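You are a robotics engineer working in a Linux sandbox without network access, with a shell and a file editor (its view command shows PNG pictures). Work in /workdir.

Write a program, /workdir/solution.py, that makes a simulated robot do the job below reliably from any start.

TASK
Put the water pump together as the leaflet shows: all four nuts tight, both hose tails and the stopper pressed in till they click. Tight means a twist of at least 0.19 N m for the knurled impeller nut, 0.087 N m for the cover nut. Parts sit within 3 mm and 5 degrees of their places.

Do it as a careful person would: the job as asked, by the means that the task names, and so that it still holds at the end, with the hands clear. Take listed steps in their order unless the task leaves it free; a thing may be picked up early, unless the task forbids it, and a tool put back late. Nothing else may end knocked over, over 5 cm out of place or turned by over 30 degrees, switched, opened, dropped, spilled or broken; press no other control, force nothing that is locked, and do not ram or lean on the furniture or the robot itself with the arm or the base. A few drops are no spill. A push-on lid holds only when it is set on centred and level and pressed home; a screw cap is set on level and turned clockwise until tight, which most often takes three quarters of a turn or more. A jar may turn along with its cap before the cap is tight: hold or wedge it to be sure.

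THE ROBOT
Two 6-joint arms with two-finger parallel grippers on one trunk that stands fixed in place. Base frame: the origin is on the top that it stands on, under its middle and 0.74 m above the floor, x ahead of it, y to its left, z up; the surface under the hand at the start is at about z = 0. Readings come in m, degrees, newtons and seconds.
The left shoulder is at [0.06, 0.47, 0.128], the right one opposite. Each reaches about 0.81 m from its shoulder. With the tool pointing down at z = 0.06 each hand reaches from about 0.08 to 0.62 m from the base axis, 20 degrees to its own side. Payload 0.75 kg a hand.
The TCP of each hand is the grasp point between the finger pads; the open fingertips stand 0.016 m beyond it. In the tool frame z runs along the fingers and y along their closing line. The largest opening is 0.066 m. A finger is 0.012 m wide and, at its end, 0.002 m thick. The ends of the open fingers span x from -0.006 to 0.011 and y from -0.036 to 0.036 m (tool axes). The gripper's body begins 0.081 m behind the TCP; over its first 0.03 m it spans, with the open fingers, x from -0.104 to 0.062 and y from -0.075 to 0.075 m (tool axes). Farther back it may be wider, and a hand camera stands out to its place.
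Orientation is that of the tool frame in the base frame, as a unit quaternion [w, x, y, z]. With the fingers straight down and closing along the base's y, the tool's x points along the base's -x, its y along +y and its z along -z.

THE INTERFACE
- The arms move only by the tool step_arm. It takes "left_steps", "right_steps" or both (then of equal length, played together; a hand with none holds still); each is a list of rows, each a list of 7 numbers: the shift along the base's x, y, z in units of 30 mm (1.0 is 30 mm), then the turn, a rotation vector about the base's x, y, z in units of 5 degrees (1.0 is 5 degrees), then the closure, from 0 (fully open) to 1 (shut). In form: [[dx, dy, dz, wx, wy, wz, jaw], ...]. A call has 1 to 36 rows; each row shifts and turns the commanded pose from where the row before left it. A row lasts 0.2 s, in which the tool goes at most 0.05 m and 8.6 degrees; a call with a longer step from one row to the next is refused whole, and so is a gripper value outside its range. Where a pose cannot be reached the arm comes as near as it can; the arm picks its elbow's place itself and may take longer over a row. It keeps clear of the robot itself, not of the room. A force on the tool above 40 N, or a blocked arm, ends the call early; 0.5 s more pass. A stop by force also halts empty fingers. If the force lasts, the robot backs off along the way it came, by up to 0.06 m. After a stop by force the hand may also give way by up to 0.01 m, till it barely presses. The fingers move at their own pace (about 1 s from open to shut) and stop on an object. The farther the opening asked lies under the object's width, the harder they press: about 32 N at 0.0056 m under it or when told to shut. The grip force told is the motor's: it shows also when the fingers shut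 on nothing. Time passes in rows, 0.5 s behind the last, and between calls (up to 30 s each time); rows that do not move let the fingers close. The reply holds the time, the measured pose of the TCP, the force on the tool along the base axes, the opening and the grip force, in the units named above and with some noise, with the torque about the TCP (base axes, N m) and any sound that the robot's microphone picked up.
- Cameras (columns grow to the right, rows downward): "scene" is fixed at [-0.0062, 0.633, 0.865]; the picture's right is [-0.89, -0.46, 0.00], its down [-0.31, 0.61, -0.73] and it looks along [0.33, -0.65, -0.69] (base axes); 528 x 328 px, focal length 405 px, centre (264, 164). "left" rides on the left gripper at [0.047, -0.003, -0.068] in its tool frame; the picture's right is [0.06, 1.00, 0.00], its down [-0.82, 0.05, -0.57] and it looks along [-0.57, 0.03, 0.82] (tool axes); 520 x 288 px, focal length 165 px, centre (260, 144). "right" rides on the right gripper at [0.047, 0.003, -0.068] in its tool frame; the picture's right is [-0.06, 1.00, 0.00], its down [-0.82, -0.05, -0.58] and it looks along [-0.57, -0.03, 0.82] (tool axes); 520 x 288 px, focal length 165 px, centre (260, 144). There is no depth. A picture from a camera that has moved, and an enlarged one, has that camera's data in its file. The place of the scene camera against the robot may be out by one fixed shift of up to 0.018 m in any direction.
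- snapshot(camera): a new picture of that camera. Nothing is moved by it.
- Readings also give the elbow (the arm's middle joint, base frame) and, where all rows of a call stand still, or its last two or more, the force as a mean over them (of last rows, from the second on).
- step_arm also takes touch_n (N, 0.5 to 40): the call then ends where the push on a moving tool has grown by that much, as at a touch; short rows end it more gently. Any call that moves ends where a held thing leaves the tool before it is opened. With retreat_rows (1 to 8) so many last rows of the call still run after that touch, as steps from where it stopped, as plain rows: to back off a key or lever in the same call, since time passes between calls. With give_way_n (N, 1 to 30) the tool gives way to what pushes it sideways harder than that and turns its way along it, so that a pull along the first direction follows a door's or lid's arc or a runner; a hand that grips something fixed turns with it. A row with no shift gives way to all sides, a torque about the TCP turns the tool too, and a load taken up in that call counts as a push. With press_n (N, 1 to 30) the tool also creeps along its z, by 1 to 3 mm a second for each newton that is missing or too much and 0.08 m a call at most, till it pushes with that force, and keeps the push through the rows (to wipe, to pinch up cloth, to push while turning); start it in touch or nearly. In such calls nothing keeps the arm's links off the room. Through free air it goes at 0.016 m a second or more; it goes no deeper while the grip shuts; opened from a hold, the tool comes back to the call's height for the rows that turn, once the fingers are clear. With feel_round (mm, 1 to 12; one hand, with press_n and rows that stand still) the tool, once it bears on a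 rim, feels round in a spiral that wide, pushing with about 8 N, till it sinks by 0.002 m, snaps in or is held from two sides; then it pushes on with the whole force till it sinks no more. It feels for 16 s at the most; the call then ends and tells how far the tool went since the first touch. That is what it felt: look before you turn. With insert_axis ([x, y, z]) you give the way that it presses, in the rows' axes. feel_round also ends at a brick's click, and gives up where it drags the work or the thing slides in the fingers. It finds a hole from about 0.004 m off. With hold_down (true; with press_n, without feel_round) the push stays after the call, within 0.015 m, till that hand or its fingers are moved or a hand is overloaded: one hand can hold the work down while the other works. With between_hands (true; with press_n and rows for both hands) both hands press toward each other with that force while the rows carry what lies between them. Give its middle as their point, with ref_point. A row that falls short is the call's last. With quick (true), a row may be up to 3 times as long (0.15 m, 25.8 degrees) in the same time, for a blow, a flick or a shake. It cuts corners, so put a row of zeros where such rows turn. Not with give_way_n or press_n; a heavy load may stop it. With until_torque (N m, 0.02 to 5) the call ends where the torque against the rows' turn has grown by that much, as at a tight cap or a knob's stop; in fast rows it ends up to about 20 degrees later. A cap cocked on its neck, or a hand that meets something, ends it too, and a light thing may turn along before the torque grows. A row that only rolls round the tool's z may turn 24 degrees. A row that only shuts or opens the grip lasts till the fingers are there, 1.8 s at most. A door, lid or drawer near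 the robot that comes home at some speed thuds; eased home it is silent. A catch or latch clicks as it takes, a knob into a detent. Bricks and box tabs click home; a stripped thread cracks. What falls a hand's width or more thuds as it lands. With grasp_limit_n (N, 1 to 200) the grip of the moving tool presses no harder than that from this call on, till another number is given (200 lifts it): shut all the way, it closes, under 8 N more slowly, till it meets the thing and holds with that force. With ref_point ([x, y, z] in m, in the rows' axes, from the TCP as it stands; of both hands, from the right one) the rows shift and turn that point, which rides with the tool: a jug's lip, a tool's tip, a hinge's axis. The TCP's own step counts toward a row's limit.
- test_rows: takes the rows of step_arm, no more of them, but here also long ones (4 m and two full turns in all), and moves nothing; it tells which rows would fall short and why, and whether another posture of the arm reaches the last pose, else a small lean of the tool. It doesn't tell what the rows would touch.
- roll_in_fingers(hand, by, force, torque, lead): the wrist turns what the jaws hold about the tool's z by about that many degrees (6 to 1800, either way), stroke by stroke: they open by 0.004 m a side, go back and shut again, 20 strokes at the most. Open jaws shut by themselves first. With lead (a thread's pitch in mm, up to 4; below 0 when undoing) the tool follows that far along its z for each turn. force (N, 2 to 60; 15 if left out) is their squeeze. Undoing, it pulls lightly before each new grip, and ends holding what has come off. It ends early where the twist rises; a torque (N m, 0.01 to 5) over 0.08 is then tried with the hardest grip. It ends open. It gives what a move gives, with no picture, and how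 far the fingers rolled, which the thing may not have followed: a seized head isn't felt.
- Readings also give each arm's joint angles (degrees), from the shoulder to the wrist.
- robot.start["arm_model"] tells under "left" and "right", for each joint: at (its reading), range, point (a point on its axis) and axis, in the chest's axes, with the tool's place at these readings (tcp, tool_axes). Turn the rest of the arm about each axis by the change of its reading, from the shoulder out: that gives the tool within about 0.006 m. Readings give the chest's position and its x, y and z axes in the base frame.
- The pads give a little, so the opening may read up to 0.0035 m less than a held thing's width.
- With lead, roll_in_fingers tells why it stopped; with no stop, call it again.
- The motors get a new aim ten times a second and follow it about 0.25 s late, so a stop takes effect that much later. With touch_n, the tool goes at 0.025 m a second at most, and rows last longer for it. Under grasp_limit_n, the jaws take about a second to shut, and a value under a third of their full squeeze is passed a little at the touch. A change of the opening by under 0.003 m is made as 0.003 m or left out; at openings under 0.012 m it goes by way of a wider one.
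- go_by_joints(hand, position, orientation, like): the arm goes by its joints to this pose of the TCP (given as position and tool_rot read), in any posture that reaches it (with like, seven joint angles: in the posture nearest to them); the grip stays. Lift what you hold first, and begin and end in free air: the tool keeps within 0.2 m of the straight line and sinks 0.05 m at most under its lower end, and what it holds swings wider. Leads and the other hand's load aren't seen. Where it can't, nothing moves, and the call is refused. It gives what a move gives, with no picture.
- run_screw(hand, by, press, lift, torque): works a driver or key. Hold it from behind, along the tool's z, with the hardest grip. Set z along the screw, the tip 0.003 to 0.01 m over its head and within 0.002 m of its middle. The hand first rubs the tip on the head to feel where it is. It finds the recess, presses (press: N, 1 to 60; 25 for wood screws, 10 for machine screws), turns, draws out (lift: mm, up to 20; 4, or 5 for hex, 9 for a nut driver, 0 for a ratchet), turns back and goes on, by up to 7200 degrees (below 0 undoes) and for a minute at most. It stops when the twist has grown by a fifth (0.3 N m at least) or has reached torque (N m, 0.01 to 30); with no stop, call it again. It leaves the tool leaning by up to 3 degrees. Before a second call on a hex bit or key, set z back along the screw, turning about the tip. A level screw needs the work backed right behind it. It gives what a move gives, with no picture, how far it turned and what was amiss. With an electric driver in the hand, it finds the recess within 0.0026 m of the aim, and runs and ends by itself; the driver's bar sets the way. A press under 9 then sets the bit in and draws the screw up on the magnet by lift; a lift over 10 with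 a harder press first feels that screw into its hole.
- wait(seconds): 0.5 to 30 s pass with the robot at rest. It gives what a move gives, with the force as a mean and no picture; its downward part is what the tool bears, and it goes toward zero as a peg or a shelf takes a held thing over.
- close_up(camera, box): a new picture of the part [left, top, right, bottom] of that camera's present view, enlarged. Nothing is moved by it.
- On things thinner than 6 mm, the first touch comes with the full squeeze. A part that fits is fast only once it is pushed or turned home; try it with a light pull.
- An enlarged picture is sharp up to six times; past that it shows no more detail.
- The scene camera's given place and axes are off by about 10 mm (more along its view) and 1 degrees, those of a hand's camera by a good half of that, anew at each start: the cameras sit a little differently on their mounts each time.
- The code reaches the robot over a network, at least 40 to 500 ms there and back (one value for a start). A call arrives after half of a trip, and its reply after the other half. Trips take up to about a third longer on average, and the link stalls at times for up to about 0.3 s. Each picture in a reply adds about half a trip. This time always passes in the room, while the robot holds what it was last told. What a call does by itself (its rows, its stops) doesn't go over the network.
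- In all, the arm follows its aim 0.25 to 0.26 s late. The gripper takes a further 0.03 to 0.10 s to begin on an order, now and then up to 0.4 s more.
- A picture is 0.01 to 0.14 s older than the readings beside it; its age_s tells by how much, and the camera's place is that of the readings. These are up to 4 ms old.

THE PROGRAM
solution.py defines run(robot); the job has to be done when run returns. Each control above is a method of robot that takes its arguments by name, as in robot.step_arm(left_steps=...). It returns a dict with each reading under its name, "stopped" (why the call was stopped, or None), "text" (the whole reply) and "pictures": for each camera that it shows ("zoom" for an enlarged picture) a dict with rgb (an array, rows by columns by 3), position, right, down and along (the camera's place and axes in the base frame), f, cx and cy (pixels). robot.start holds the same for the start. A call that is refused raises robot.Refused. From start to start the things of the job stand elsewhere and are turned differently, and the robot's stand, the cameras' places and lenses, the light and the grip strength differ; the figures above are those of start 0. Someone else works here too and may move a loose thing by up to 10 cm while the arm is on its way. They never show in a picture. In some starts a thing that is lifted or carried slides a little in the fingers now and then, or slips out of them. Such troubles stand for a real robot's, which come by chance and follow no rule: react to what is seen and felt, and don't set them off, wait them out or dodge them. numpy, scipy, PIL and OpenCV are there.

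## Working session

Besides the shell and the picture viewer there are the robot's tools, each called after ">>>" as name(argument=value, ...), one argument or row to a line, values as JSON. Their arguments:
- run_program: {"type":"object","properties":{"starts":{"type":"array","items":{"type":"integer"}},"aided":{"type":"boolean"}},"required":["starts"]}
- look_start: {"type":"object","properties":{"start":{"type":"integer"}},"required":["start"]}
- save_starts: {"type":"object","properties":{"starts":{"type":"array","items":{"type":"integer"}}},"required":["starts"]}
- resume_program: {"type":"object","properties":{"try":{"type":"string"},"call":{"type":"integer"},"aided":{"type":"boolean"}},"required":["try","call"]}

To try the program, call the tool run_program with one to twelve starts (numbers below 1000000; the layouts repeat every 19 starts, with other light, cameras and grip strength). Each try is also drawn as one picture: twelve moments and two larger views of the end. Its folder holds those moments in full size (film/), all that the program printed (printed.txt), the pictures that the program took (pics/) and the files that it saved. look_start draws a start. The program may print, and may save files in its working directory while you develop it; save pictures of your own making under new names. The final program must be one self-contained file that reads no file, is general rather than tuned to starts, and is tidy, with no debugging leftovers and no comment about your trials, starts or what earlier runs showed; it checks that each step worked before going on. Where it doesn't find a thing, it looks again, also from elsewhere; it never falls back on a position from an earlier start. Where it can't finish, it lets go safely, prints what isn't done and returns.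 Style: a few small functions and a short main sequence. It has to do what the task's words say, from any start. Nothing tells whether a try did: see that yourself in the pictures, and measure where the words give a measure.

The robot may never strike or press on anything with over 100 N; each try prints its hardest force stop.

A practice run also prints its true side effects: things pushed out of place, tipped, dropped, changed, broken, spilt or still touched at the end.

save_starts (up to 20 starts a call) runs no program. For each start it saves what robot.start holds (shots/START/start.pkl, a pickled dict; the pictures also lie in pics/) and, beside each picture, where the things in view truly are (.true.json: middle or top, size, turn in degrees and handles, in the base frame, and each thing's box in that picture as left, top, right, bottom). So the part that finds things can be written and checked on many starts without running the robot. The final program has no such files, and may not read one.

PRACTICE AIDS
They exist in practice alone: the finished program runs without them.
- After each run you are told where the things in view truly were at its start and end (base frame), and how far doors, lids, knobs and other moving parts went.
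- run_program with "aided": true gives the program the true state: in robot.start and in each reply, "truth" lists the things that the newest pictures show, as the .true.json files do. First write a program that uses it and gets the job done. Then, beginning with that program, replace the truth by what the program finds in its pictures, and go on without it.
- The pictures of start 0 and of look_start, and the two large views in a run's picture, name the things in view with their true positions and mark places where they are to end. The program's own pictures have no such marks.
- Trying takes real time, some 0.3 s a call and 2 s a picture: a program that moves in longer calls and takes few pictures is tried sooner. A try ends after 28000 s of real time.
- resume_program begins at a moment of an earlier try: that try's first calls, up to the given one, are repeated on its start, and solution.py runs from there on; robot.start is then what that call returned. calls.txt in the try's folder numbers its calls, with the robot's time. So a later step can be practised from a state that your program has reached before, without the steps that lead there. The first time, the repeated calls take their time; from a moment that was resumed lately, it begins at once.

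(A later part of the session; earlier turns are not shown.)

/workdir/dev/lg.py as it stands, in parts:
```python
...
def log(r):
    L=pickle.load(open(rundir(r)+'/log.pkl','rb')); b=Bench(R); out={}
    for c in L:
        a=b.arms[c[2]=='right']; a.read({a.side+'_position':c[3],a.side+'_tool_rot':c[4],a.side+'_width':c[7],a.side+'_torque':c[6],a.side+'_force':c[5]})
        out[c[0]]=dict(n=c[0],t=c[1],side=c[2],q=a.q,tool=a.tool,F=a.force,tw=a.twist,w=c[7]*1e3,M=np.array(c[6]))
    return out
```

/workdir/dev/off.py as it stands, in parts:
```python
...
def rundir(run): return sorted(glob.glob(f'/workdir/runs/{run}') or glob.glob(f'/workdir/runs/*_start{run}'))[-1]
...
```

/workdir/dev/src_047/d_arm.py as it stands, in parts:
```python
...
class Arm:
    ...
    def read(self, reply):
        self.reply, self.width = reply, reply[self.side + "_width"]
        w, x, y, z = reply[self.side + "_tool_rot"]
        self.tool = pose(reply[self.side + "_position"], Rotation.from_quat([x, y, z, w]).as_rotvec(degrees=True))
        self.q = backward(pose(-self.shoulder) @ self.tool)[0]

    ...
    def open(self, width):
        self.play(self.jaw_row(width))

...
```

```bash
cd /workdir && cat dev/harness.py dev/build.py dev/drop.py dev/tr dev/ov dev/sub.py; ls dev runs | head -150
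```

```text
np.set_printoptions(precision=1,suppress=True,linewidth=200)
cv2.setNumThreads(1)
TN={'motor':'pump motor','ceramic ring':'ceramic seal ring','shaft seal':'sprung shaft seal','impeller':'brass impeller','impeller nut':'knurled impeller nut','gasket':'pump gasket','cover':'pump cover','cover nut':'cover nut','black hose tail':'black hose tail','orange hose tail':'orange hose tail','stopper':'priming stopper','strainer':'inlet strainer'}
class D: n=0; t=0; depth=0; trace=[]; calls=[]; shots=[]; view=None; truth=[]; bench=None; stat={}; t0=time.time(); fails=[]; used=[]; sounds=[]
def LOG(*a): D.trace.append('%4d %s%s'%(D.n,' '*D.depth,' '.join(str(x) for x in a)))
class Abort(BaseException): pass
class Skip(Abort): pass
MAXCALLS,MAXREAL,MAXPART=3000,8400,400; D.n0=0
class Counted:
    def __init__(s,r,start): s.r=r; s.start=start; s.Refused=r.Refused
    def __getattr__(s,k):
        f=getattr(s.r,k)
        def call(**kw):
            if D.n>MAXCALLS or time.time()-D.t0>MAXREAL: raise Abort
            if D.n-D.n0>MAXPART: D.n0=D.n; raise Skip
            D.n+=1; out=f(**kw); D.t=out.get('t',D.t)
            if out.get('stopped'): LOG('STOP',k,out['stopped'])
            if k=='close_up': D.truth=out.get('truth') or []
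            else:
                side='left' if 'left_steps' in kw or kw.get('hand')=='left' else 'right'
                D.calls.append((D.n,D.t,side,*[out[side+'_'+x] for x in('position','tool_rot','force','torque','width')]))
                ex=[l for l in out['text'].split('\n') if l.strip() and not l.startswith(('left_','right_','chest','t:','truth','left joints','right joints','stopped','stops so far'))]
                if k=='go_by_joints': D.stat['anchor']=D.stat.get('anchor',0)+1
                if ex and k!='go_by_joints': LOG('TEXT',' / '.join(ex)[:200],'')
            return out
        return call
SHAPES={id(v):k for k,v in list(globals().items()) if isinstance(v,Shape)}
_view=Arm.view
def view_(s,*a):
    v=_view(s,*a); v.rec=dict(n=D.n,side=s.side,jpg=cv2.imencode('.jpg',v.rgb[...,::-1],[cv2.IMWRITE_JPEG_QUALITY,90])[1],f=v.f,cx=v.centre[0]+.5,cy=v.centre[1]+.5,T=v.T,q=v.q,hand=s.hand,fingers=v.fingers,fits={},truth=[{k:t[k] for k in('name','centre','yaw','tilt')} for t in D.truth if 'centre' in t],tag='')
    D.shots.append(v.rec); D.view=v; return v
Arm.view=view_
_fit=fit
def fit(views,shape,*a,**k):
    T,s=_fit(views,shape,*a,**k); r=views[0].rec; nm=SHAPES.get(id(shape))
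    if nm and s>=r['fits'].get(nm,(0,0))[1]: r['fits'][nm]=(T,s); r['screens']=[(SHAPES[id(x)],y) for x,y in views[0].screens]
    return T,s
def true_off(th,T):
    c=[t for t in D.truth if t['name']==TN[th.name.rstrip('123 ')]]
    if not c or th.name=='motor': return ''
    m=carry(T,th.shape.middle); t=min(c,key=lambda t:norm(m-t['centre'])); return 'true%s tilt %d/%d'%(np.round((t['centre']-m)*1e3).astype(int),t['tilt'],angle(T[:3,2],UP))
def show(x):
    if isinstance(x,Thing): return x.name
    if isinstance(x,Arm): return x.side[0]
    if isinstance(x,Blob): return f'{x.place[:2]*1e3} {x.area:.0f} {x.tints[0]}'
    if isinstance(x,(float,np.floating)): return '%.3g'%x
    if isinstance(x,(int,bool,np.bool_)): return str(x)
    if isinstance(x,np.ndarray) and x.shape==(3,): return str(x*(1e3 if 0<np.abs(x).max()<.7 and x[2]!=0 else 1))
    return ''
def wrap(name,after=None,block=False,owner=None):
    f=getattr(owner,name) if owner else globals().get(name)
    if not f: return
    def g(*a,**k):
        head=name+' '+' '.join(filter(None,map(show,a))); D.stat[name]=D.stat.get(name,0)+1
        if block: LOG(head); D.depth+=1
        n0=len(D.calls)
        try: r=f(*a,**k)
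        except Exception as e:
            if not hasattr(e,'seen'):
                e.seen=1; LOG('!!',name,repr(e)); D.fails.append(f'{D.n}:{name}')
                if not isinstance(e,(Failed,GiveUp)): LOG(traceback.format_exc()[-900:])
            raise
        finally: D.depth-=block
        D.used=D.calls[n0:]
        if after:
            t=after(r,*a)
            if t is not None: LOG('=' if block else head,t)
        return r
    setattr(owner,name,g) if owner else globals().update({name:g})
def _sight(r,b,a,th,*x):
    D.view.rec['tag']=f'{th.name} {r[1]:.2f}'; return f'{r[1]:.2f} {gap(th.T,r[0])[:5]} {true_off(th,r[0])}'
def _seat(r,b,a,th,*x):
    s=max(f[1] for f in D.view.rec['fits'].values()); D.view.rec['tag']=f'seat {th.name} {s:.2f}'; return f'{s:.2f} {gap(th.place,th.T)[:5]} {true_off(th,th.T)}'
def _rec(r,v,th,blob):
    if r[0]<.3: return
    v.rec['tag']+=f' {th.name[:9]} {r[0]:.2f}'; return f'{r[0]:.2f} {carry(r[1],th.shape.middle)*1e3} {true_off(th,r[1])}'
def _plan(w,b,th,*x): return f"{w.arm.side} lean {angle((th.T@w.grip)[:3,2],-UP):.0f}/{angle(((th.place if w.spot is None else w.spot)@w.grip)[:3,2],-UP):.0f} tip {w.grip[:3,3]*1e3} open {w.opening*1e3:.0f}{' slew'*(not np.allclose(w.approach,w.grip))}{'' if w.spot is None else ' RELAY %s'%(w.spot[:3,3]*1e3)}"
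wrap('sight',_sight); wrap('see_on_seat',_seat); wrap('recognise',_rec); wrap('plan',_plan)
wrap('probe',lambda r,b,a,th,s:f'{r} {gap(th.place,a.hand@a.hold)[:5]-[0,0,th.entry,0,0]} F{a.force}')
wrap('arrive',lambda r,a,T,p=np.eye(4),*x:f'{gap(a.hand@p,T@p)[:3]} x{len(D.used)}',owner=Arm); wrap('shut',lambda r,a,*x:'%.1f'%(a.width*1e3),owner=Arm)
wrap('touch_down',lambda r,a,*x:' '.join('%.1f/%.0f'%(c[3][2]*1e3,c[5][2]) for c in D.used))
wrap('tighten',lambda r,a,*x:f'{r} '+' '.join('%d'%round(100*c[6][2]) for c in D.used)[-260:],True)
wrap('press',lambda r,*x:f'{r} '+' '.join('%.1f/%.0f'%(c[3][2]*1e3,c[5][2]) for c in D.used[-14:]),True)
wrap('screw',lambda r,*x:f'{r} z '+' '.join('%.0f'%(c[3][2]*1e3) for c in D.used[::3]),True); wrap('stroke_plan',lambda r,*x:f'{r[0].side} lean {angle(r[1][:3,2],-UP):.0f} stroke {r[2]}'); wrap('press_plan',lambda r,*x:f'{r[0].side} lean {angle(r[1][:3,2],-UP):.0f}'); wrap('sight_motor',lambda r,*x:'%.2f'%r[1])
wrap('get_bearings',lambda r,b,*x:f"motor {b.motor.T[:3,3]*1e3} yaw {bearing(b.motor.T[:2,0]):.1f} leaflet {carry(inv(b.site),b.leaflet[0][:3,3])*1e3} {b.leaflet[2][1]:.3f} trims {b.arms[0].trim} {b.arms[1].trim}",True)
wrap('note_clutter',lambda r,b,*x:f"balls {len(b.balls)} board {np.array(b.board[1])*1e3} {np.array(b.board[2])*1e3} scores {[round(float(t.score),2) for t in b.things]}")
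for _n in 'pick put_on set_down secure sweep examine come_clear line_up release inspect calibrate seek_on_pump'.split(): wrap(_n,None,True)
for _n in 'locate check_hold find_again fetch turn take_view find_leaflet find_motor'.split(): wrap(_n)
wrap('travel',owner=Bench); wrap('line',owner=Arm); wrap('play',owner=Arm); wrap('learn_lens',owner=Arm)
def checkpoint(b,tag):
    A=[{k:(v.name if isinstance(v,Thing) else v) for k,v in vars(a).items() if k not in('robot','reply','other')} for a in b.arms]
    st=dict(n=D.n,arms=A,things={t.name:{k:getattr(t,k) for k in('T','mounted','score')} for t in [b.motor,*b.things]},
            rest={k:v for k,v in vars(b).items() if k not in('arms','motor','things')},rng=RNG.bit_generator.state)
    st['rest']['ground']=st['rest']['ground'][::8].astype(np.float32)
    pickle.dump(st,open(f'ck_{tag}.pkl','wb')); LOG('CK',tag,'t',D.t,'real',int(time.time()-D.t0)); dump(False)
def restore(b,st):
    by={t.name:t for t in [b.motor,*b.things]}
    for k,v in st['things'].items(): vars(by[k]).update(v)
    for a,d in zip(b.arms,st['arms']): vars(a).update(d); a.held=by.get(a.held)
    vars(b).update(st['rest']); D.n=st['n']; RNG.bit_generator.state=st['rng']
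def dump(all=True):
    open('trace.txt','w').write('\n'.join(D.trace)+'\n')
    if all:
        for i in range(0,len(D.shots),400): pickle.dump(D.shots[i:i+400],open(f'shots{i//400}.pkl','wb'))
        pickle.dump(D.calls,open('log.pkl','wb'))
_install,_bearings,_survey,_run=install,get_bearings,survey,run
SUMMARY=[]; SKIP=set(); UNTIL=99; D.skip=0
def get_bearings(b,*a):
    D.bench=b
    if CK: restore(b,CK); SKIP.update(t.name for t in b.things if t.mounted); D.skip=bool(b.board); D.n0=D.n
    else: _bearings(b,*a); D.n0=D.n; checkpoint(b,'cal')
def survey(b,*a,**k):
    if not D.skip: _survey(b,*a,**k)
    D.skip=0
def install(b,th,*a):
    i=b.things.index(th)
    if th.name in SKIP or i>UNTIL: return
    D.n0=D.n; checkpoint(b,str(i)); LOG('####',th.name); D.stat.clear(); D.fails.clear()
    try: _install(b,th,*a)
    except (Skip,Failed,GiveUp):
        SUMMARY.append('SKIP'); LOG('SKIPPED')
        if i in(4,5) or b.bumps>5: raise Abort
        if i<3: SKIP.update(t.name for t in b.things[:4])
        if i==10: SKIP.add('strainer')
        th.fallen=False
        for arm in b.arms:
            with suppress(Failed): come_clear(b,arm)
    finally: SUMMARY.append(f"{i}:"+''.join(f"{c}{D.stat[k]}" for c,k in zip('kpPs',('pick','probe','press','screw')) if D.stat.get(k,0)>(c=='k'))+(f'!{len(D.fails)}'*bool(D.fails)))
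def run(robot):
    try: _run(Counted(robot,START0 if CK else robot.start))
    except Abort: SUMMARY.append('ABORT')
    except Exception: LOG(traceback.format_exc()); print(traceback.format_exc()[-400:])
    print(' '.join(SUMMARY),'real',int(time.time()-D.t0)); LOG('SUMMARY',*SUMMARY); dump()
# usage: build.py final | build.py dev [ck.pkl|-] [extra.py]
import sys,glob,base64,zlib,pickle
src=''.join(open(f).read() for f in sorted(glob.glob('/workdir/src/*.py')))
if sys.argv[1]=='dev':
    ck='None'
    if len(sys.argv)>2 and sys.argv[2]!='-':
        raw=open(sys.argv[2],'rb').read(); ck='pickle.loads(zlib.decompress(base64.b64decode(%r)))'%base64.b64encode(zlib.compress(raw)); print('resume at call',pickle.loads(raw)['n'])
    src+=open('/workdir/dev/start0.py').read()+'\nCK=%s\n'%ck+open('/workdir/dev/harness.py').read()
    for f in sys.argv[3:]: src+=open(f).read() if f.endswith('.py') else f+'\n'
compile(src,'solution.py','exec'); open('/workdir/solution.py','w').write(src); print(len(src.splitlines()),'lines')
# lets parts fall on purpose, to try the recovery
DROP={}; D.rng=None
_travel=Bench.travel
def travel_(b,arm,q):
    th=arm.held
    if th is None or not DROP.get(th.name): return _travel(b,arm,q)
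    DROP[th.name]-=1; drive=arm.drive
    def cut(path,*a):
        k=int(np.clip(len(path)*D.rng.uniform(0.25,1.12),1,len(path))); drive(path[:k]); arm.open(arm.width+0.012)
        LOG('DROP',th.name,arm.hand[:3,3]*1e3); SUMMARY.append('D'); raise Failed('dropped')
    arm.drive=cut
    try: _travel(b,arm,q)
    finally: del arm.drive
Bench.travel=travel_
_run2=run
def run(robot):
    D.rng=np.random.default_rng(int(robot.start['pictures']['scene']['rgb'].sum()))
    if D.rng.random()<SHARE: DROP.update({t.name:int(D.rng.random()<EACH) for t in pump_parts(None)})
    _run2(robot)
#!/bin/bash
# tr run from to [grep -v pattern]
d=$(ls -d /workdir/runs/$1 2>/dev/null || ls -d /workdir/runs/*_start$1 | tail -1)
awk -v a=$2 -v b=$3 '($1+0>=a && $1+0<=b){f=1} ($1+0>b){f=0} f' $d/trace.txt | grep -Ev "${4:-^$}" | sed -E 's/ +/ /g; s/\[ /[/g; s/\. / /g; s/\.\]/]/g; s/-0 /0 /g; s/ \]/]/g' | cut -c1-${W:-170}
#!/usr/bin/env python3
# overview of a run: calls/real per part, failures
import sys,glob,re,collections
for d in sorted(glob.glob(f'/workdir/runs/{sys.argv[1]}_*')):
    L=open(d+'/trace.txt').read().split('\n'); ck=[l.split() for l in L if ' CK ' in l]; s=''; n0=t0=0
    for c in ck: s+=f' {int(c[0])-n0}/{int(c[6])-t0} [{c[2]}]'; n0,t0=int(c[0]),int(c[6])
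    print(d.split('_',1)[1],s)
    F=collections.OrderedDict()
    for l in L:
        if '!!' in l and 'no place to look' not in l:
            k=re.sub(r"Failed\(|\)|'|the ",'',l.split('!!')[1].strip())[:70]; F.setdefault(k,[]).append(l.split()[0])
    for k,v in F.items(): print('    ',k,','.join(v[:4]),f'x{len(v)}'*(len(v)>4))
import glob
def sub(a,b,n=1):
    hits=[f for f in sorted(glob.glob('/workdir/src/*.py')) if a in open(f).read()]
    assert len(hits)==1,(hits,a[:80])
    s=open(hits[0]).read(); assert n==0 or s.count(a)==n,(s.count(a),a[:80]); open(hits[0],'w').write(s.replace(a,b))
dev:
armerr.pkl
armfit.py
build.py
collect.py
common.py
dbg.py
drop.py
e1.py
e2.py
e3.py
e4.py
e5.py
e6.py
evalfind.py
harness.py
lagfit.py
lg.py
m1.py
m2.py
m3.py
m4.py
m5.py
m6.py
m7.py
m8.py
m9.py
meas_cover.py
meas_fing.py
meas_motor.py
meas_parts.py
mk.sh
mont.py
off.py
ov
pics.py
plan2.py
plan3.py
plantest.py
plot.py
repfind.py
showlog.py
smoke.py
src_046
src_047
src_old
start0.py
sub.py
tools.py
tr
truths.pkl
vis0.py
xlib.py

runs:
002_start1
003_start0
004_start0
005_start0
006_start0
007_start0
008_start0
008_start9
009_start0
010_start0
011_start0
012_start1
012_start2
012_start3
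012_start7
013_start0
014_start0
015_start0
016_start0
017_start0
018_start0
019_start0
019_start3
020_start0
021_start0
022_start0
023_start0
024_start0
025_start0
026_start0
027_start0
028_start0
029_start0
030_start0
031_start0
031_start19
031_start38
032_start0
033_start0
034_start0
035_start0
036_start0
037_start0
038_start0
039_start0
040_start0
041_start0
042_start20
042_start21
042_start22
042_start23
042_start24
042_start25
042_start26
042_start27
042_start28
042_start29
042_start30
042_start31
043_start0
043_start4
043_start6
044_start39
044_start40
044_start41
044_start43
044_start45
044_start46
044_start47
044_start48
045_start57
045_start58
045_start59
045_start60
045_start61
045_start62
045_start64
045_start66
045_start68
045_start70
045_start73
045_start75
046_start57
046_start58
046_start59
046_start60
046_start61
046_start62
046_start64
046_start66
046_start70
046_start73
047_start84
047_start86
047_start87
```

```bash
cd /workdir && cat src/b_fit.py
```

```text
# ---------------------------------------------------------------- shapes and their fit to pictures

# A tint is (greenness, warmth). A paint tells how well each tint agrees with it; bare metal mirrors the ground.
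TINTS = {"board": (0.17, 0.04), "wood": (0.05, 0.27), "grey": (0, 0.04), "blue": (0, -0.28), "red": (-0.28, 0.5),
         "orange": (0.05, 0.62), "brass": (0.25, 0.52), "yellow": (0.48, 0.68)}
BOARD, WOOD, GREY, BLUE, RED = range(5)
PAINTS = {"metal": (0.6, 0.6, 1, 0.2, 0, 0, 0, 0), "black": (0.2, 0.4, 1, 0.1, 0, 0, 0, 0), "white": (0, 0, 1, 0, 0, 0, 0, 0),
          "blue": (0, 0, 0.3, 1, 0, 0, 0, 0), "red": (0, 0, 0, 0, 1, 0.3, 0, 0), "orange": (0, 0.2, 0, 0, 0.5, 1, 0.6, 0.2),
          "brass": (0.1, 0.4, 0.1, 0, 0, 0.7, 1, 0.8), "yellow": (0, 0, 0, 0, 0, 0.1, 0.7, 1),
          "pale": (0.6, 0.6, 1, 0.2, 0, 0, 0, 0), "any": (0.8,) * 8}
LIGHTNESS = {"black": (0, 0.9), "pale": (0.87, 9), "white": (1, 9)}     # against the picture as a whole
WIDE = (24, 16, 10, 6, 4, 3)     # how far (pixels) the rounds of a fit seek an edge


class Shape:
    """A solid made of turned bodies. A body is (x, y, sides, profile); sides is 0 for a round one.

    A profile runs from below outward, up and inward. Each corner reads "radius height paint" (mm; the paint is
    that of the next face), with a "~" behind it where no clear edge shows."""

    def __init__(self, *bodies, lines=()):
        faces, self.paint, self.blocks, edges = [], [], [], [self.line(*line) for line in lines]
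        for x, y, sides, text in bodies:
            profile = [entry.split() for entry in text.split(",")]
            corner = np.array([entry[:2] for entry in profile], float)
            out = np.diff(corner, axis=0)[:, ::-1] * [1, -1]
            out /= norm(out, axis=1, keepdims=True)
            for i, (r, z) in enumerate(corner):
                if i < len(out):
                    faces.append([x, y, r, z, *corner[i + 1], sides])
                    self.paint.append(profile[i][2])
                    if corner[i + 1, 1] > z + 1:
                        widest = max(r, corner[i + 1, 0]) * (1.1 if sides else 1)
                        self.blocks.append(np.array([x, y, corner[:, 0].min() or -99, widest, z, corner[i + 1, 1]]) * MM)
                if r > 0 and profile[i][-1] != "~":
                    edges.append(self.rim(np.array([x, y, z]), r, sides, out[max(i - 1, 0)], out[min(i, len(out) - 1)]))
                if sides and i < len(out) and out[i, 0] > 0.99:
                    half = 180 / sides
                    for a in np.arange(half, 360, 2 * half):
                        foot = [x, y, z] + ray(a) * r / np.cos(np.radians(half))
                        edges.append(self.line(foot, foot + (corner[i + 1, 1] - z) * UP, ray(a - half), ray(a + half)))
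        self.faces = np.array(faces, float).reshape(-1, 7) * MM
        self.fixed, sides = np.concatenate(edges, 1), max([body[2] for body in bodies], default=0)
        self.rolls = np.arange(0, 360 / sides, 15) if sides else [0]
        self.middle = (self.fixed[0].min(0) + self.fixed[0].max(0)) / 2
        self.radius = norm(self.fixed[0] - self.middle, axis=1).max()

    @staticmethod
    def line(a, b, left=(1, 0, 0), right=(-1, 0, 0)):
        """Samples of a straight edge: place, direction and the normals of the two faces that meet there."""
        a, b = np.array(a, float), np.array(b, float)
        places = np.linspace(a, b, int(norm(b - a) / 1.2) + 3)[1:-1] * MM
        return np.array(np.broadcast_arrays(places, (b - a) / norm(b - a), left, right))

    @staticmethod
    def rim(centre, r, sides, before, after):
        count = 24 * int(np.clip(r / 4, 1 + (r > 4), 5))
        around = (np.arange(count) + 0.5) * 360 / count
        facing = np.round(around / 360 * sides) * 360 / sides if sides else around
        places = centre + ray(around) * r / np.cos(np.radians(around - facing))[:, None]
        return np.array([places * MM, ray(facing + 90), *[ray(facing) * n[0] + UP * n[1] for n in (before, after)]])

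    def edges(self, eye):
        """Samples of the sharp edges, and of the outlines of round walls as seen from the eye."""
        f = self.faces
        x, y, r0, z0, r1, z1 = f[(f[:, 5] - f[:, 3] > 2.5 * MM) & (f[:, 6] == 0), :6].T[:, :, None, None]
        slope, along = (r1 - r0) / (z1 - z0), np.linspace(0.1, 0.9, 7)
        half = np.arccos(np.clip((r0 + slope * (eye[2] - z0)) / np.hypot(eye[0] - x, eye[1] - y), -1, 1))
        around = np.arctan2(eye[1] - y, eye[0] - x) + half * np.array([[1], [-1]]) + 0 * along
        c, s, r = np.cos(around), np.sin(around), r0 + along * (r1 - r0)
        rows = [(x + r * c, y + r * s, z0 + along * (z1 - z0)), (slope * c, slope * s, 1), (c, s, -slope), (c, s, -slope)]
        outline = np.array([np.stack(np.broadcast_arrays(*row), -1).reshape(-1, 3) for row in rows])
        return np.concatenate([self.fixed, outline], 1)

    def distance(self, points):
        """A lower bound of each point's distance from the solid; negative inside."""
        x, y, bore, wide, low, high = np.array(self.blocks).T[:, :, None]
        r, z = np.hypot(points[:, 0] - x, points[:, 1] - y), points[:, 2]
        return np.maximum(np.maximum(r - wide, bore - r), np.maximum(low - z, z - high)).min(0)

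    def cast(self, origin, way):
        """For each ray, where (in units of its way) it first meets the solid, and on which face."""
        if not len(self.faces):
            return np.full(len(way), np.inf), np.zeros(len(way), int)
        x, y, r0, z0, r1, z1 = self.faces.T[:6, :, None]
        ox, oy, oz = np.broadcast_to(origin, way.shape).T
        ox, oy, (dx, dy, dz), flat = ox - x, oy - y, way.T, z0 == z1
        with np.errstate(all="ignore"):
            slope = np.where(flat, 0, (r1 - r0) / (z1 - z0))
            r = r0 + slope * (oz - z0)
            a, b = dx * dx + dy * dy - (slope * dz) ** 2, ox * dx + oy * dy - slope * dz * r
            root = np.sqrt(b * b - a * (ox * ox + oy * oy - r * r))
            t = (z0 - oz) / dz
            r = np.hypot(ox + t * dx, oy + t * dy)
            first = np.where(flat & (t > 0) & ((r - r0) * (r - r1) <= 0), t, np.inf)
            for t in ((-b - root) / a, (-b + root) / a):
                z = oz + t * dz
                first = np.where(~flat & (t > 0) & ((z - z0) * (z - z1) <= 0) & (t < first), t, first)
        return first.min(0), first.argmin(0)


class View:
    """A picture with the pose of its camera. Screens are (shape, pose) of things that may hide others."""

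    def __init__(self, picture, T, fingers=()):
        self.rgb, self.f, self.T = picture["rgb"], picture["f"], T
        self.centre = np.array([picture["cx"], picture["cy"]]) - 0.5
        self.size = np.array(self.rgb.shape[1::-1])
        self.tone = cv2.GaussianBlur(np.sqrt(self.rgb.astype(np.float32)) * 16, (0, 0), 0.8)
        self.fingers, self.screens = fingers, []

    @cached_property
    def tints(self):
        """For each pixel, the number of the nearest of the TINTS; board and table give the white balance."""
        r, g, b = np.log(cv2.GaussianBlur(self.rgb, (0, 0), 1).astype(np.float32) + 8).transpose(2, 0, 1)
        hue, known = np.dstack([g - (r + b) / 2, (r - b) / 2]), np.array(list(TINTS.values()), np.float32)
        tints = ((hue[::4, ::4, None] - known) ** 2).sum(3).argmin(2)
        ground = tints <= WOOD
        if ground.mean() > 0.1:
            hue -= np.median((hue[::4, ::4] - known[tints])[ground], 0)
        return ((hue[:, :, None] - known) ** 2).sum(3).argmin(2)

    def grid(self, step):
        return np.stack(np.meshgrid(*[np.arange(0, n, step) + (step - 1) / 2 for n in self.size]), -1)

    def pixels(self, points):
        seen = carry(inv(self.T), points)
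        return self.f * seen[..., :2] / np.maximum(seen[..., 2:], 1e-3) + self.centre

    def rays(self, pixels):
        return np.concatenate([(pixels - self.centre) / self.f, np.ones_like(pixels[..., :1])], -1) @ self.T[:3, :3].T

    def on_plane(self, pixels, height):
        way = self.rays(np.asarray(pixels, float))
        return self.T[:3, 3] + way * (height - self.T[2, 3]) / np.minimum(way[..., 2:], -1e-3)

    def shows(self, points):
        """Which points lie in the picture and behind neither a finger nor a screen."""
        px, eye = self.pixels(points), self.T[:3, 3]
        clear = np.all((px > 3) & (px < self.size - 4), 1)
        for planes in self.fingers:
            start, end = planes[:, :3] @ eye + planes[:, 3], points @ planes[:, :3].T + planes[:, 3]
            t = start / (start - end + 1e-12)
            clear &= np.where(end < start, t, 0).max(1) >= np.where(end >= start, t, 1).min(1).clip(max=1)
        for shape, T in self.screens:
            local = carry(inv(T), points)
            clear &= shape.cast(local, carry(inv(T), eye) - local)[0] > 1
        return clear

    def outline(self, shape, T):
        """Samples of the shape's edges that show at pose T: their places, their pixels and the normals there."""
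        eye = carry(inv(T), self.T[:3, 3])
        place, way, left, right = shape.edges(eye)
        sight = (eye - place) / norm(eye - place, axis=1, keepdims=True)
        keep = np.flatnonzero(np.maximum((left * sight).sum(1), (right * sight).sum(1)) > -0.01)
        lifted = (place + (left + right) * 0.15 * MM)[keep]
        keep = keep[(shape.cast(lifted, eye - lifted)[0] > 1) & self.shows(carry(T, lifted))]
        px = self.pixels(carry(T, place[keep]))
        along = self.pixels(carry(T, place[keep] + way[keep] * 1e-4)) - px
        return place[keep], px, along[:, ::-1] * [-1, 1] / (norm(along, axis=1, keepdims=True) + 1e-12)

    def match(self, shape, T, reach):
        """Looks for the shape's edges near where pose T puts them.

        Gives the model points, the pixels found, the edges' normals in the picture and weights from 0 to 1."""
        place, px, across = self.outline(shape, T)
        if not len(place):
            return place, px, across, np.zeros(0)
        along, steps = across[:, ::-1] * [1, -1], np.arange(-reach - 2.0, reach + 3)
        line = px[:, None] + across[:, None] * steps[:, None]
        profile = sum(cv2.remap(self.tone, (line + side * along[:, None]).astype(np.float32), None, cv2.INTER_LINEAR,
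                                borderMode=cv2.BORDER_REPLICATE) for side in (-1.5, 0, 1.5)) / 3
        slope = norm(profile[:, 2:] - profile[:, :-2], axis=2) / 2
        mid = slope[:, 1:-1]
        peak = (mid >= slope[:, :-2]) & (mid >= slope[:, 2:])
        j = (peak * (np.minimum(mid, 12) + 0.1 * mid) * np.exp(-(steps[2:-2] / reach) ** 2)).argmax(1)
        i = np.arange(len(j))
        a, b, c = slope[i, j], slope[i, j + 1], slope[i, j + 2]
        offset = steps[j + 2] + np.clip(0.5 * (a - c) / np.minimum(a - 2 * b + c, -1e-6), -0.5, 0.5)
        return place, px + across * offset[:, None], across, np.clip((b - 1.5) / 5, 0, 1) * peak[i, j]


def fit(views, shape, T, spread, reaches=(14, 9, 6, 4, 3), prior=None):
    """Moves pose T till the shape's edges lie on those in the pictures; spread (mm, degrees) is its doubt.

    Gives the pose and the share of the visible edges that were found."""
    prior, stiff = T if prior is None else prior, np.diag(np.asarray(spread, float) ** -2)
    for reach in reaches:
        found = [view.match(shape, T, reach) for view in views]
        for _ in range(2):
            H, g, hits = stiff.copy(), stiff @ gap(T, prior), []
            for view, (place, px, across, weight) in zip(views, found):
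                world = carry(T, place)
                seen = carry(inv(view.T), world)
                miss = ((px - view.f * seen[:, :2] / seen[:, 2:] - view.centre) * across).sum(1)
                pull = np.c_[across, -(across * seen[:, :2]).sum(1) / seen[:, 2]] * view.f / seen[:, 2:] @ view.T[:3, :3].T
                J = np.c_[pull * MM, np.radians(np.cross(world - T[:3, 3], pull))]
                w = weight / (1 + (3.5 * miss / reach) ** 2) ** 1.5 / (reach / 2) ** 2
                H, g = H + J.T @ (J * w[:, None]), g + J.T @ (w * miss)
                hits.append(weight * np.exp(-(miss / 1.2) ** 2))
            T = nudge(T, np.linalg.solve(H, g))
    hits = np.concatenate(hits)
    return T, hits.sum() / max(len(hits), 20)


def best_fit(views, shape, T, spread, tries=8, **how):
    """The best of several fits that begin round pose T."""
    starts = [T] + [nudge(T, RNG.normal(size=6) * spread * 0.7) for _ in range(tries - 1)]
    return max((fit(views, shape, start, spread, prior=T, **how) for start in starts), key=itemgetter(1))


def scan(view, shape, poses, reach):
    """Slides the shape's outline at each pose over the picture, by up to so many pixels.

    Gives the poses, each moved on its level to where it fits best, the best first."""
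    size = view.f * shape.radius / norm(carry(poses[0], shape.middle) - view.T[:3, 3])
    scale = min(1, 24 / size)
    small = cv2.resize(view.tone, None, fx=scale, fy=scale, interpolation=cv2.INTER_AREA)
    dx, dy = (cv2.Sobel(small, cv2.CV_32F, *order) / 8 for order in ((1, 0), (0, 1)))
    whole, reach, maps = np.sqrt((dx * dx + dy * dy).sum(2)) + 1e-6, int(reach * scale) + 1, []
    for c, s, _ in ray(np.arange(8) * 22.5):
        part = norm(float(c) * dx + float(s) * dy, axis=2)
        strength = cv2.dilate(np.clip((whole - 2) / 10, 0, 1) * (part / whole) ** 8, np.ones((2, 2)))
        maps.append(np.pad(cv2.GaussianBlur(strength, (0, 0), 0.7), reach))
    windows, results = sliding_window_view(np.array(maps), (2 * reach + 1,) * 2, (1, 2)), []
    for T in poses:
        _, px, across = view.outline(shape, T)
        step = len(px) // 150 + 1
        x, y = np.clip(np.round((px[::step] + 0.5) * scale), 0, np.array(small.shape[1::-1]) - 1).astype(int).T
        score = windows[np.round(bearing(across[::step].T) / 22.5).astype(int) % 8, y, x].sum(0) / max(len(x), 30)
        middle, shift = carry(T, shape.middle), (np.array(np.unravel_index(score.argmax(), score.shape))[::-1] - reach) / scale
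        results.append((score.max(), pose(view.on_plane(view.pixels(middle) + shift, middle[2]) - middle) @ T))
    return [T for _, T in sorted(results, key=lambda result: -result[0])]


def likeness(view, shape, T, blob=None):
    """How well the colours agree with the shape's paints at pose T, and how much of the blob it covers."""
    px = view.pixels(carry(T, shape.fixed[0]))
    low, high = np.clip([px.min(0), px.max(0)], 0, view.size - 1)
    grid = np.stack(np.meshgrid(*np.linspace(low, high, 40).T), -1).reshape(-1, 2)
    depth, face = shape.cast(carry(inv(T), view.T[:3, 3]), view.rays(grid) @ T[:3, :3])
    on = np.flatnonzero(depth < np.inf)
    on = on[view.shows(view.T[:3, 3] + view.rays(grid[on]) * depth[on, None])]
    if len(on) < 100:
        return 0, 0
    x, y = np.round(grid[on]).astype(int).T
    agreement = np.array([PAINTS[name] for name in shape.paint])[face[on], view.tints[y, x]]
    light = view.tone[y, x].mean(1) / np.median(view.tone[::8, ::8])
    least, most = np.array([LIGHTNESS.get(name, (0, 9)) for name in shape.paint])[face[on]].T
    agreement *= np.clip(1 + 4 * np.minimum(light - least, most - light), 0, 1)
    return agreement.mean(), blob is None or min(1, blob[y, x].sum() * np.prod(high - low) / 39 ** 2 / blob.sum())
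```

```bash
cd /workdir && ls runs/047_start91 | head -40; cat runs/047_start91/printed.txt | tail -5; tail -3 runs/047_start91/calls.txt; cat dev/start0.py | cut -c1-300; cat dev/lg.py dev/off.py
```

```text
calls.txt
ck_0.pkl
ck_1.pkl
ck_10.pkl
ck_11.pkl
ck_12.pkl
ck_2.pkl
ck_3.pkl
ck_4.pkl
ck_5.pkl
ck_6.pkl
ck_7.pkl
ck_8.pkl
ck_9.pkl
ck_cal.pkl
film
film.png
log.pkl
pics
printed.txt
shots0.pkl
solution.py
trace.txt
0:p1 1:p1P1 2:p1 3:p1s2!1 4:p1 5:p1 6:p1s1 7:k2p1s1 8:k2p1s1 9:p2P1 10:p2P1 11:k2p1P1 12:p1 real 3444
1246 2714.8 s step_arm
1247 2719.2 s step_arm
1248 2720.0 s go_by_joints

# ================= development only
import pickle, base64, traceback, time, zlib
np.set_printoptions(precision=2,suppress=True,linewidth=170)
START0={'stopped': None, 't': 0.0, 'left_position': [0.3001, 0.4697, 0.3264], 'left_tool_rot': [-0.004, 0.001, 1.0, 0.001], 'left_force': [0.3, 0.3, -0.7], 'left_torque': [0.01, 0.04, -0.01], 'left_width': 0.0659, 'left_grip_force': 0.0, 'left_joint angles': [0.2, -19.2, 0.0, 90.7, -0.1, 109.0, 0.0]
for _p in START0['pictures'].values(): _p['rgb']=np.zeros((288,520,3),np.uint8)
exec(open('/workdir/dev/off.py').read())
def log(r):
    L=pickle.load(open(rundir(r)+'/log.pkl','rb')); b=Bench(R); out={}
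    for c in L:
        a=b.arms[c[2]=='right']; a.read({a.side+'_position':c[3],a.side+'_tool_rot':c[4],a.side+'_width':c[7],a.side+'_torque':c[6],a.side+'_force':c[5]})
        out[c[0]]=dict(n=c[0],t=c[1],side=c[2],q=a.q,tool=a.tool,F=a.force,tw=a.twist,w=c[7]*1e3,M=np.array(c[6]))
    return out
import glob
for f in sorted(glob.glob('/workdir/src/*.py')): exec(open(f).read())
exec(open('/workdir/dev/tools.py').read())
def rundir(run): return sorted(glob.glob(f'/workdir/runs/{run}') or glob.glob(f'/workdir/runs/*_start{run}'))[-1]
class shots(dict):
    def __init__(self,run):
        for f in sorted(glob.glob(rundir(run)+'/shots?.pkl')): self.update({s['n']:s for s in pickle.load(open(f,'rb'))})
    def __getitem__(self,n):
        s=dict(self.get(n)); s['rgb']=cv2.imdecode(s['jpg'],1)[...,::-1].copy(); v=View(s,s['T'],s['fingers']); v.rec=s; v.screens=[(globals()[k],T) for k,T in s.get('screens',[])]; return v
exec(open('/workdir/dev/start0.py').read()); np.set_printoptions(precision=2,suppress=True,linewidth=170)
class R: start=START0
def bench_at(run,tag):
    st=pickle.load(open(rundir(run)+f'/ck_{tag}.pkl','rb')); b=Bench(R); by={t.name:t for t in [b.motor,*b.things]}
    for k,v in st['things'].items(): vars(by[k]).update(v)
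    for a,d in zip(b.arms,st['arms']): vars(a).update(d); a.held=by.get(a.held)
    vars(b).update(st['rest']); return b
def ck(run,tag): return pickle.load(open(f'/workdir/runs/{run}/ck_{tag}.pkl','rb'))
def survey_data(run):
    d=pickle.load(open(f'/workdir/runs/{run}/survey.pkl','rb')); V=[]
    for o in d['views']:
        o['rgb']=cv2.imdecode(o['jpg'],1); v=View(o,o['T'],o['fingers']); v.kind=o['kind']; v.truth=o.get('truth'); v.of=o.get('of'); v.side=o['side']; v.run=run; V.append(v)
    return d,V
RUNS=[f'042_start{i}' for i in range(20,32) if i!=27]
```

```bash
cd /workdir && grep -n "CK" runs/047_start91/trace.txt; W=330 dev/tr 91 560 760 "sight|arrive|touch_down"
```

```text
11:  67 CK cal t 164.2 real 122
57: 194 CK 0 t 381.7 real 396
80: 233 CK 1 t 457.4 real 477
113: 303 CK 2 t 605.8 real 612
136: 340 CK 3 t 692.3 real 689
185: 489 CK 4 t 1027.9 real 1146
208: 522 CK 5 t 1097.2 real 1214
231: 560 CK 6 t 1170.9 real 1299
270: 680 CK 7 t 1437.8 real 1727
322: 827 CK 8 t 1806.0 real 2298
373: 988 CK 9 t 2164.3 real 2892
410:1049 CK 10 t 2287.9 real 3023
447:1126 CK 11 t 2450.0 real 3203
493:1202 CK 12 t 2632.7 real 3370
 560 see_on_seat r cover 0.82 [-0.9 0.8 0.7 0.1 -0.1] true[2 0 -1] tilt 0/0
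 560 CK 6 t 1170.9 real 1299
 560 #### cover nut 1
 560 plan cover nut 1 0 right lean 31/60 tip [0 0 11] open 24
 560 pick cover nut 1
 569 shut r 200 10.2
 571 put_on r cover nut 1
 571 line_up r cover nut 1
 590 probe r cover nut 1 [0.2 -0.4 0] True [0.3 0.6 -6.3 -0.7 1.2] F[-11.4 -5.6 -0.5]
 592 release r
 595 secure cover nut 1
 595 inspect cover nut 1
 600 see_on_seat r cover nut 1 0.84 [-0.3 0.5 6 0.4 0.1] true[3 -1 1] tilt 0/0
 600 screw cover nut 1
 600 stroke_plan cover nut 1 right lean 15 stroke 48
 608 see_on_seat r cover nut 1 0.79 [0.2 -0.4 5.5 0.2 -0.2] true[2 -1 1] tilt 0/0
 654 tighten r cover nut 1 48
 673 = True 26 28 25 20 -4 -1 6 14 17 15 4 -3 24 19 6 15 6 13 -2
 674 = True z 231 204 188 182 177 181 182 179 178 181 175 180 178 179 179 181 180 177 177 177 178 179 179 180
 674 inspect cover nut 1
 680 see_on_seat r cover nut 1 0.85 [0 0.5 -0.2 0.1 -0.2] true[3 -1 2] tilt 0/0
 680 CK 7 t 1437.8 real 1727
 680 #### cover nut 2
 680 plan cover nut 2 0 right lean 0/0 tip [-2 0 11] open 24 RELAY [273.2 -222 17.1]
 680 pick cover nut 2
 689 shut r 200 10.5
 691 set_down r
 698 release r
 701 plan cover nut 2 0 right lean 44/45 tip [0 0 11] open 24
 701 pick cover nut 2
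 713 shut r 200 10.5
 715 put_on r cover nut 2
 715 line_up r cover nut 2
 730 probe r cover nut 2 [0 0 0] True [0.7 0.6 -3.9 -0.9 0.1] F[-3.8 -14.2 -1.7]
 732 release r
 735 secure cover nut 2
 735 inspect cover nut 2
 740 see_on_seat r cover nut 2 0.88 [1 0.6 6.1 0.4 -0.5] true[1 -1 0] tilt 0/0
 740 screw cover nut 2
 740 stroke_plan cover nut 2 left lean 20 stroke 48
 748 see_on_seat l cover nut 2 0.88 [0.5 0 6.2 0 -0.2] true[3 0 1] tilt 0/0
```

```bash
cd /workdir && cat > /tmp/t1.py <<'E'
exec(open('/workdir/dev/lg.py').read())
import sys,re
for st in sys.argv[1:]:
    L=log(st); T=open(rundir(st)+'/trace.txt').read().split('\n')
    for i,l in enumerate(T):
        if 'tighten' in l and 'cover' in l and '!!' not in l:
            a=int(l.split()[0]); b=next(int(x.split()[0]) for x in T[i+1:] if ' = ' in x or '!!' in x)
            sp=[x for x in T[:i] if 'stroke_plan' in x][-1]
            print(st,sp.strip())
            for n in range(a-3,min(b+1,a+22)):
                if n in L: c=L[n]; print(f"{c['q'][5]:.0f}/{c['w']:.1f}/{c['tw']*100:.0f}",end=' ')
            print()
E
OMP_NUM_THREADS=1 python3 /tmp/t1.py 91 86 94
```

```text
91 600   stroke_plan cover nut 1 right lean 15 stroke 48
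77/9.6/-2 77/9.9/-0 77/9.9/-1 77/9.9/1 36/10.5/18 44/10.9/18 53/10.9/13 61/10.9/7 69/10.5/2 77/9.9/2 36/10.2/10 45/10.5/18 52/10.5/18 61/10.5/16 69/10.5/7 77/10.2/3 37/9.9/17 44/10.2/18 53/10.5/12 61/10.5/10 69/10.5/9 77/10.2/1 54/16.1/-1 
91 740   stroke_plan cover nut 2 left lean 20 stroke 48
29/10.5/14 29/10.5/18 29/10.5/16 29/10.5/22 -10/10.5/-6 -2/9.6/-8 5/9.6/8 13/9.9/17 20/10.2/24 -10/10.9/-15 -2/9.9/-14 5/9.6/12 13/9.9/18 21/10.2/20 29/10.5/21 -10/10.9/-10 -2/9.9/-12 5/9.6/13 13/9.6/19 21/10.2/20 28/10.5/24 6/16.4/1 
91 885   stroke_plan cover nut 3 right lean 15 stroke 48
15/9.6/19 15/9.6/17 15/9.6/7 15/9.6/6 -25/10.2/17 -17/10.2/13 -9/10.5/12 -1/10.2/8 8/10.2/1 15/9.6/9 -25/9.9/15 -17/10.2/18 -9/10.5/12 -1/10.2/9 7/10.2/5 16/9.9/2 -25/9.9/16 -17/10.2/16 -9/10.5/9 -1/10.5/9 8/10.2/1 16/9.9/1 -25/9.9/21 -17/10.2/15 -9/10.5/10 
86 825   stroke_plan cover nut 1 right lean 20 stroke 48
76/9.4/-0 76/9.4/-0 75/9.4/-2 75/9.7/20 35/11.2/13 44/11.0/7 51/10.7/2 59/10.0/0 67/9.4/8 75/9.6/21 35/10.6/5 44/10.6/-5 52/10.2/-6 60/9.6/-2 67/9.1/7 75/9.4/20 35/11.2/12 43/11.0/8 51/10.7/-1 60/10.1/-3 67/9.4/3 75/9.5/21 52/16.6/-3 
86 976   stroke_plan cover nut 2 left lean 15 stroke 48
22/10.2/4 22/10.2/9 22/10.2/5 22/10.2/10 -18/9.4/20 -11/9.7/20 -2/10.1/17 6/10.4/14 14/10.6/14 22/10.3/4 -18/9.4/15 -11/9.7/20 -2/10.1/18 6/10.4/13 14/10.6/16 22/10.3/5 -18/9.2/7 -10/9.6/24 -3/10.0/22 6/10.3/12 14/10.6/15 22/10.3/9 -2/16.3/2 
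86 1123   stroke_plan cover nut 3 right lean 15 stroke 48
12/10.6/20 13/10.6/23 13/10.6/24 13/10.4/21 -27/10.3/3 -19/10.0/4 -11/9.5/1 -3/9.4/17 4/9.8/26 -27/10.3/5 -19/10.0/2 -11/9.5/-8 -4/9.4/18 4/9.8/29 -27/10.3/6 -19/10.0/-0 -11/9.6/0 -3/9.4/12 4/9.8/26 -10/16.8/1 
94 661   stroke_plan cover nut 1 left lean 20 stroke 48
-36/10.7/27 -36/10.7/28 -36/10.7/24 -36/10.7/26 -76/11.1/17 -67/11.1/15 -59/11.1/10 -51/10.7/0 -43/10.4/5 -36/10.4/23 -76/11.1/23 -68/11.5/15 -59/11.5/10 -51/11.1/2 -43/10.7/8 -36/10.7/21 -76/11.1/21 -68/11.5/17 -59/11.5/13 -51/11.5/8 -43/10.7/5 -36/10.7/23 -58/16.6/-2 
94 803   stroke_plan cover nut 2 left lean 15 stroke 48
14/10.0/31 14/10.0/29 14/9.6/30 13/9.6/35 -26/10.4/8 -17/10.4/6 -9/10.0/4 -1/9.6/1 6/9.2/9 14/9.6/24 -25/10.4/13 -17/10.4/10 -9/10.0/2 -1/9.6/-4 7/9.2/13 14/9.6/29 -26/10.4/13 -18/10.4/10 -9/10.0/6 -1/9.6/1 7/9.2/4 14/9.6/30 -9/16.6/-2 
94 1003   stroke_plan cover nut 3 right lean 15 stroke 48
21/9.6/6 22/10.0/13 21/10.0/5 21/10.0/4 -19/10.0/15 -11/10.4/22 -3/10.4/10 5/10.4/15 14/10.4/4 22/10.0/1 -19/10.0/23 -11/10.4/12 -3/10.4/16 5/10.4/10 13/10.4/13 21/10.0/2 -19/10.0/20 -11/10.4/15 -3/10.4/14 5/10.4/15 13/10.4/8 22/10.0/1 -2/16.3/-5 
```

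```bash
cd /workdir && cat > /tmp/t2.py <<'E'
exec(open('/workdir/dev/lg.py').read())
import sys,re,glob
for d in sorted(glob.glob('/workdir/runs/04[67]_*')):
    st=d.split('/')[-1]
    try: L=log(st)
    except Exception: continue
    T=open(d+'/trace.txt').read().split('\n')
    for i,l in enumerate(T):
        if 'tighten' in l and 'cover' in l and '!!' not in l:
            a=int(l.split()[0]); e=next((x for x in T[i+1:] if ' = ' in x or '!!' in x),None)
            if e is None: continue
            b=int(e.split()[0])
            sp=[x for x in T[:i] if 'stroke_plan' in x][-1]; s0=[x for x in T[:i] if 'arrive' in x][-1]; n0=int(s0.split()[0])+2
            aft=next((x for x in T[i:] if 'see_on_seat' in x),'[0 0 0 ]'); h=re.findall(r'\[(.*?)\]',aft); h=h[0].split()[2] if h else '?'
            run=[L[n] for n in range(n0,a+1) if n in L]; ti=[L[n] for n in range(a+1,b) if n in L]
            if not ti or not run: continue
            w0=np.median([c['w'] for c in run[:len(run)//2+1]]); last=ti[-18:]
            print(st[4:].replace('start',''),' '.join(sp.split()[4:]).replace('lean ','').replace('stroke ',''),'h',h,'n',len(run),len(ti),'tw',''.join('%d'%min(9,max(0,c['tw']/.03)) for c in run),'w',''.join('%d'%np.clip(round((c['w']-w0)/.33)+3,0,9) for c in run),'|',''.join('%d'%min(9,max(0,c['tw']/.03)) for c in last),''.join('%d'%np.clip(round((c['w']-w0)/.33)+3,0,9) for c in last))
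E
OMP_NUM_THREADS=1 python3 /tmp/t2.py
```

```text
61 2 left 15 48 h 0.1 n 44 42 tw 54443765453344233244345333441223221366675511 w 33333344344333333223332222222222222142222222 | 355643077752036674 224555123555212455
61 3 right 15 48 h 0.1 n 47 16 tw 33445324344532333423233422343243231257868677666 w 33333333333333333333322222222211111154444444444 | 2007772107900078 3211343210333103
64 3 right 15 48 h 0. n 44 18 tw 26334733553324321324252543443333234977474455 w 54444433333333333222222222222222222222222222 | 464323556233574421 344432345432345433
73 2 left 15 48 h -0.5 n 41 18 tw 65343254452334524344343443332434352745122 w 33333333333333333333333333223222221112222 | 456530666431655321 245543235543235543
73 3 right 15 48 h 0.1 n 42 12 tw 445554445443533335534342333222232345252644 w 444333444443344333333332222222211211555555 | 046774029058 101455101101
86 1 right 20 48 h -0.1 n 37 18 tw 0000000000000000000001000000000000006 w 7333333333333233332222222223222222223 | 420026100026320017 876423665312876422
86 2 left 15 48 h 0. n 42 18 tw 444534343434432124342332433434334336011213 w 333333333333333333333222223222222222344444 | 665441565451287342 234565234565134565
86 3 right 15 48 h 0.4 n 46 15 tw 5222344323134352223225332113422134207677766786 w 3433333333333333322222222222111111114444444443 | 110581005910048 321023210232102
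87 1 left 20 48 h 0.2 n 43 3 tw 3344344443344423342335333434234423224011249 w 0435443344333332212232233221102000000012100 | 899 000
87 2 left 15 48 h 0.2 n 43 24 tw 3454333333323423232222343533232322233444465 w 3333333333333333333333333333323323226666666 | 004554004464002767 633456642456642356
87 3 right 15 48 h 0.5 n 50 18 tw 54554545334333334333323225336233323514123123234323 w 33333333333333223222222222222222222244554454545555 | 176543066562066644 123455123455212455
90 1 left 15 48 h 0.1 n 35 29 tw 33214542343233333424433322232333333 w 74343333433333322323222211121111111 | 546566404668310477 111234400011321012
90 2 left 20 48 h -0.2 n 44 9 tw 43655474227652354451424552344353432555400436 w 44444444444333333333333333232222212121245566 | 058029038 001001101
90 3 right 15 48 h -0.8 n 44 18 tw 24433323222432235424213323331413113321223332 w 44444433333333333333333332232322222245555555 | 146633277441075453 234555234555224555
91 1 right 15 48 h -0.2 n 41 18 tw 11221112002012110012221111112112211400000 w 43334443333333443333333333433333433345666 | 664200356520563320 899986788887678887
91 2 left 20 48 h 0.5 n 46 17 tw 6655648645547644345544553553434434554437544557 w 3333333333333322222222222222222222226666666666 | 00258004667004668 63345743456743356
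91 3 right 15 48 h -0.2 n 40 42 tw 6253443324333431324352214442233222376521 w 3333333332332222222222222222211111111111 | 544410654520764231 234432234432234432
93 1 right 15 48 h -0.6 n 47 7 tw 12001000100100100010000100110100222400012202010 w 33443433433333343333333333333433334356666666677 | 5782756 4566777
93 2 left 15 48 h -0.1 n 46 15 tw 4434543434234452242223342222323242335785876879 w 4444444333333333332222222222222222214444444444 | 200792205920159 432124321243212
93 3 right 15 48 h -0.1 n 42 54 tw 432343554243464353333233334233120334977778 w 744333333333222222222222211111111111111111 | 255303633203653102 233321233321233321
94 1 left 20 48 h 0.1 n 40 18 tw 1231343322412232230322132022321113238978 w 5532343333333223233322221111110000000000 | 543017743026654217 000000011000011100
94 2 left 15 48 h 0.4 n 46 18 tw 3256343433544425232343223422334343218999999999 w 8444444443333333333333333333333332224444444433 | 221027430049431019 554323554323554323
94 3 right 15 48 h -0.4 n 41 18 tw 35355335354333431321244422353224325852411 w 44444444443333333333333222222222222222333 | 573510745340654520 344443344443344443
95 1 right 20 48 h -0.6 n 35 29 tw 76765676666654565666445545443454551 w 64444343333333333333333333333333333 | 433356502369210168 355555653333864334
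95 2 right 15 48 h -0.4 n 34 35 tw 4454436463444534335334332242412332 w 7333333333333332223222222222222222 | 534557710069220168 233344443222543223
95 3 right 15 48 h -0.5 n 37 13 tw 4334232234543532342334220311111012225 w 4433333333333333332222222222222222222 | 5475416789009 3334441113211
96 1 left 15 48 h 0.3 n 44 8 tw 44541564534243424237343323323434041512236443 w 44433444443043323204111110111104000022005500 | 16808908 00000000
96 2 left 15 48 h -0.1 n 48 96 tw 544424446434244325412442523353323328977896575664 w 333333333333333333333333333333333333333333333333 | 623000643000644000 777653777653677653
96 3 right 20 48 h 0.5 n 44 42 tw 66666588655663335414134633344335514567555555 w 45555544444333333222222222211111111111111111 | 665420655311655501 123332123332123333
```

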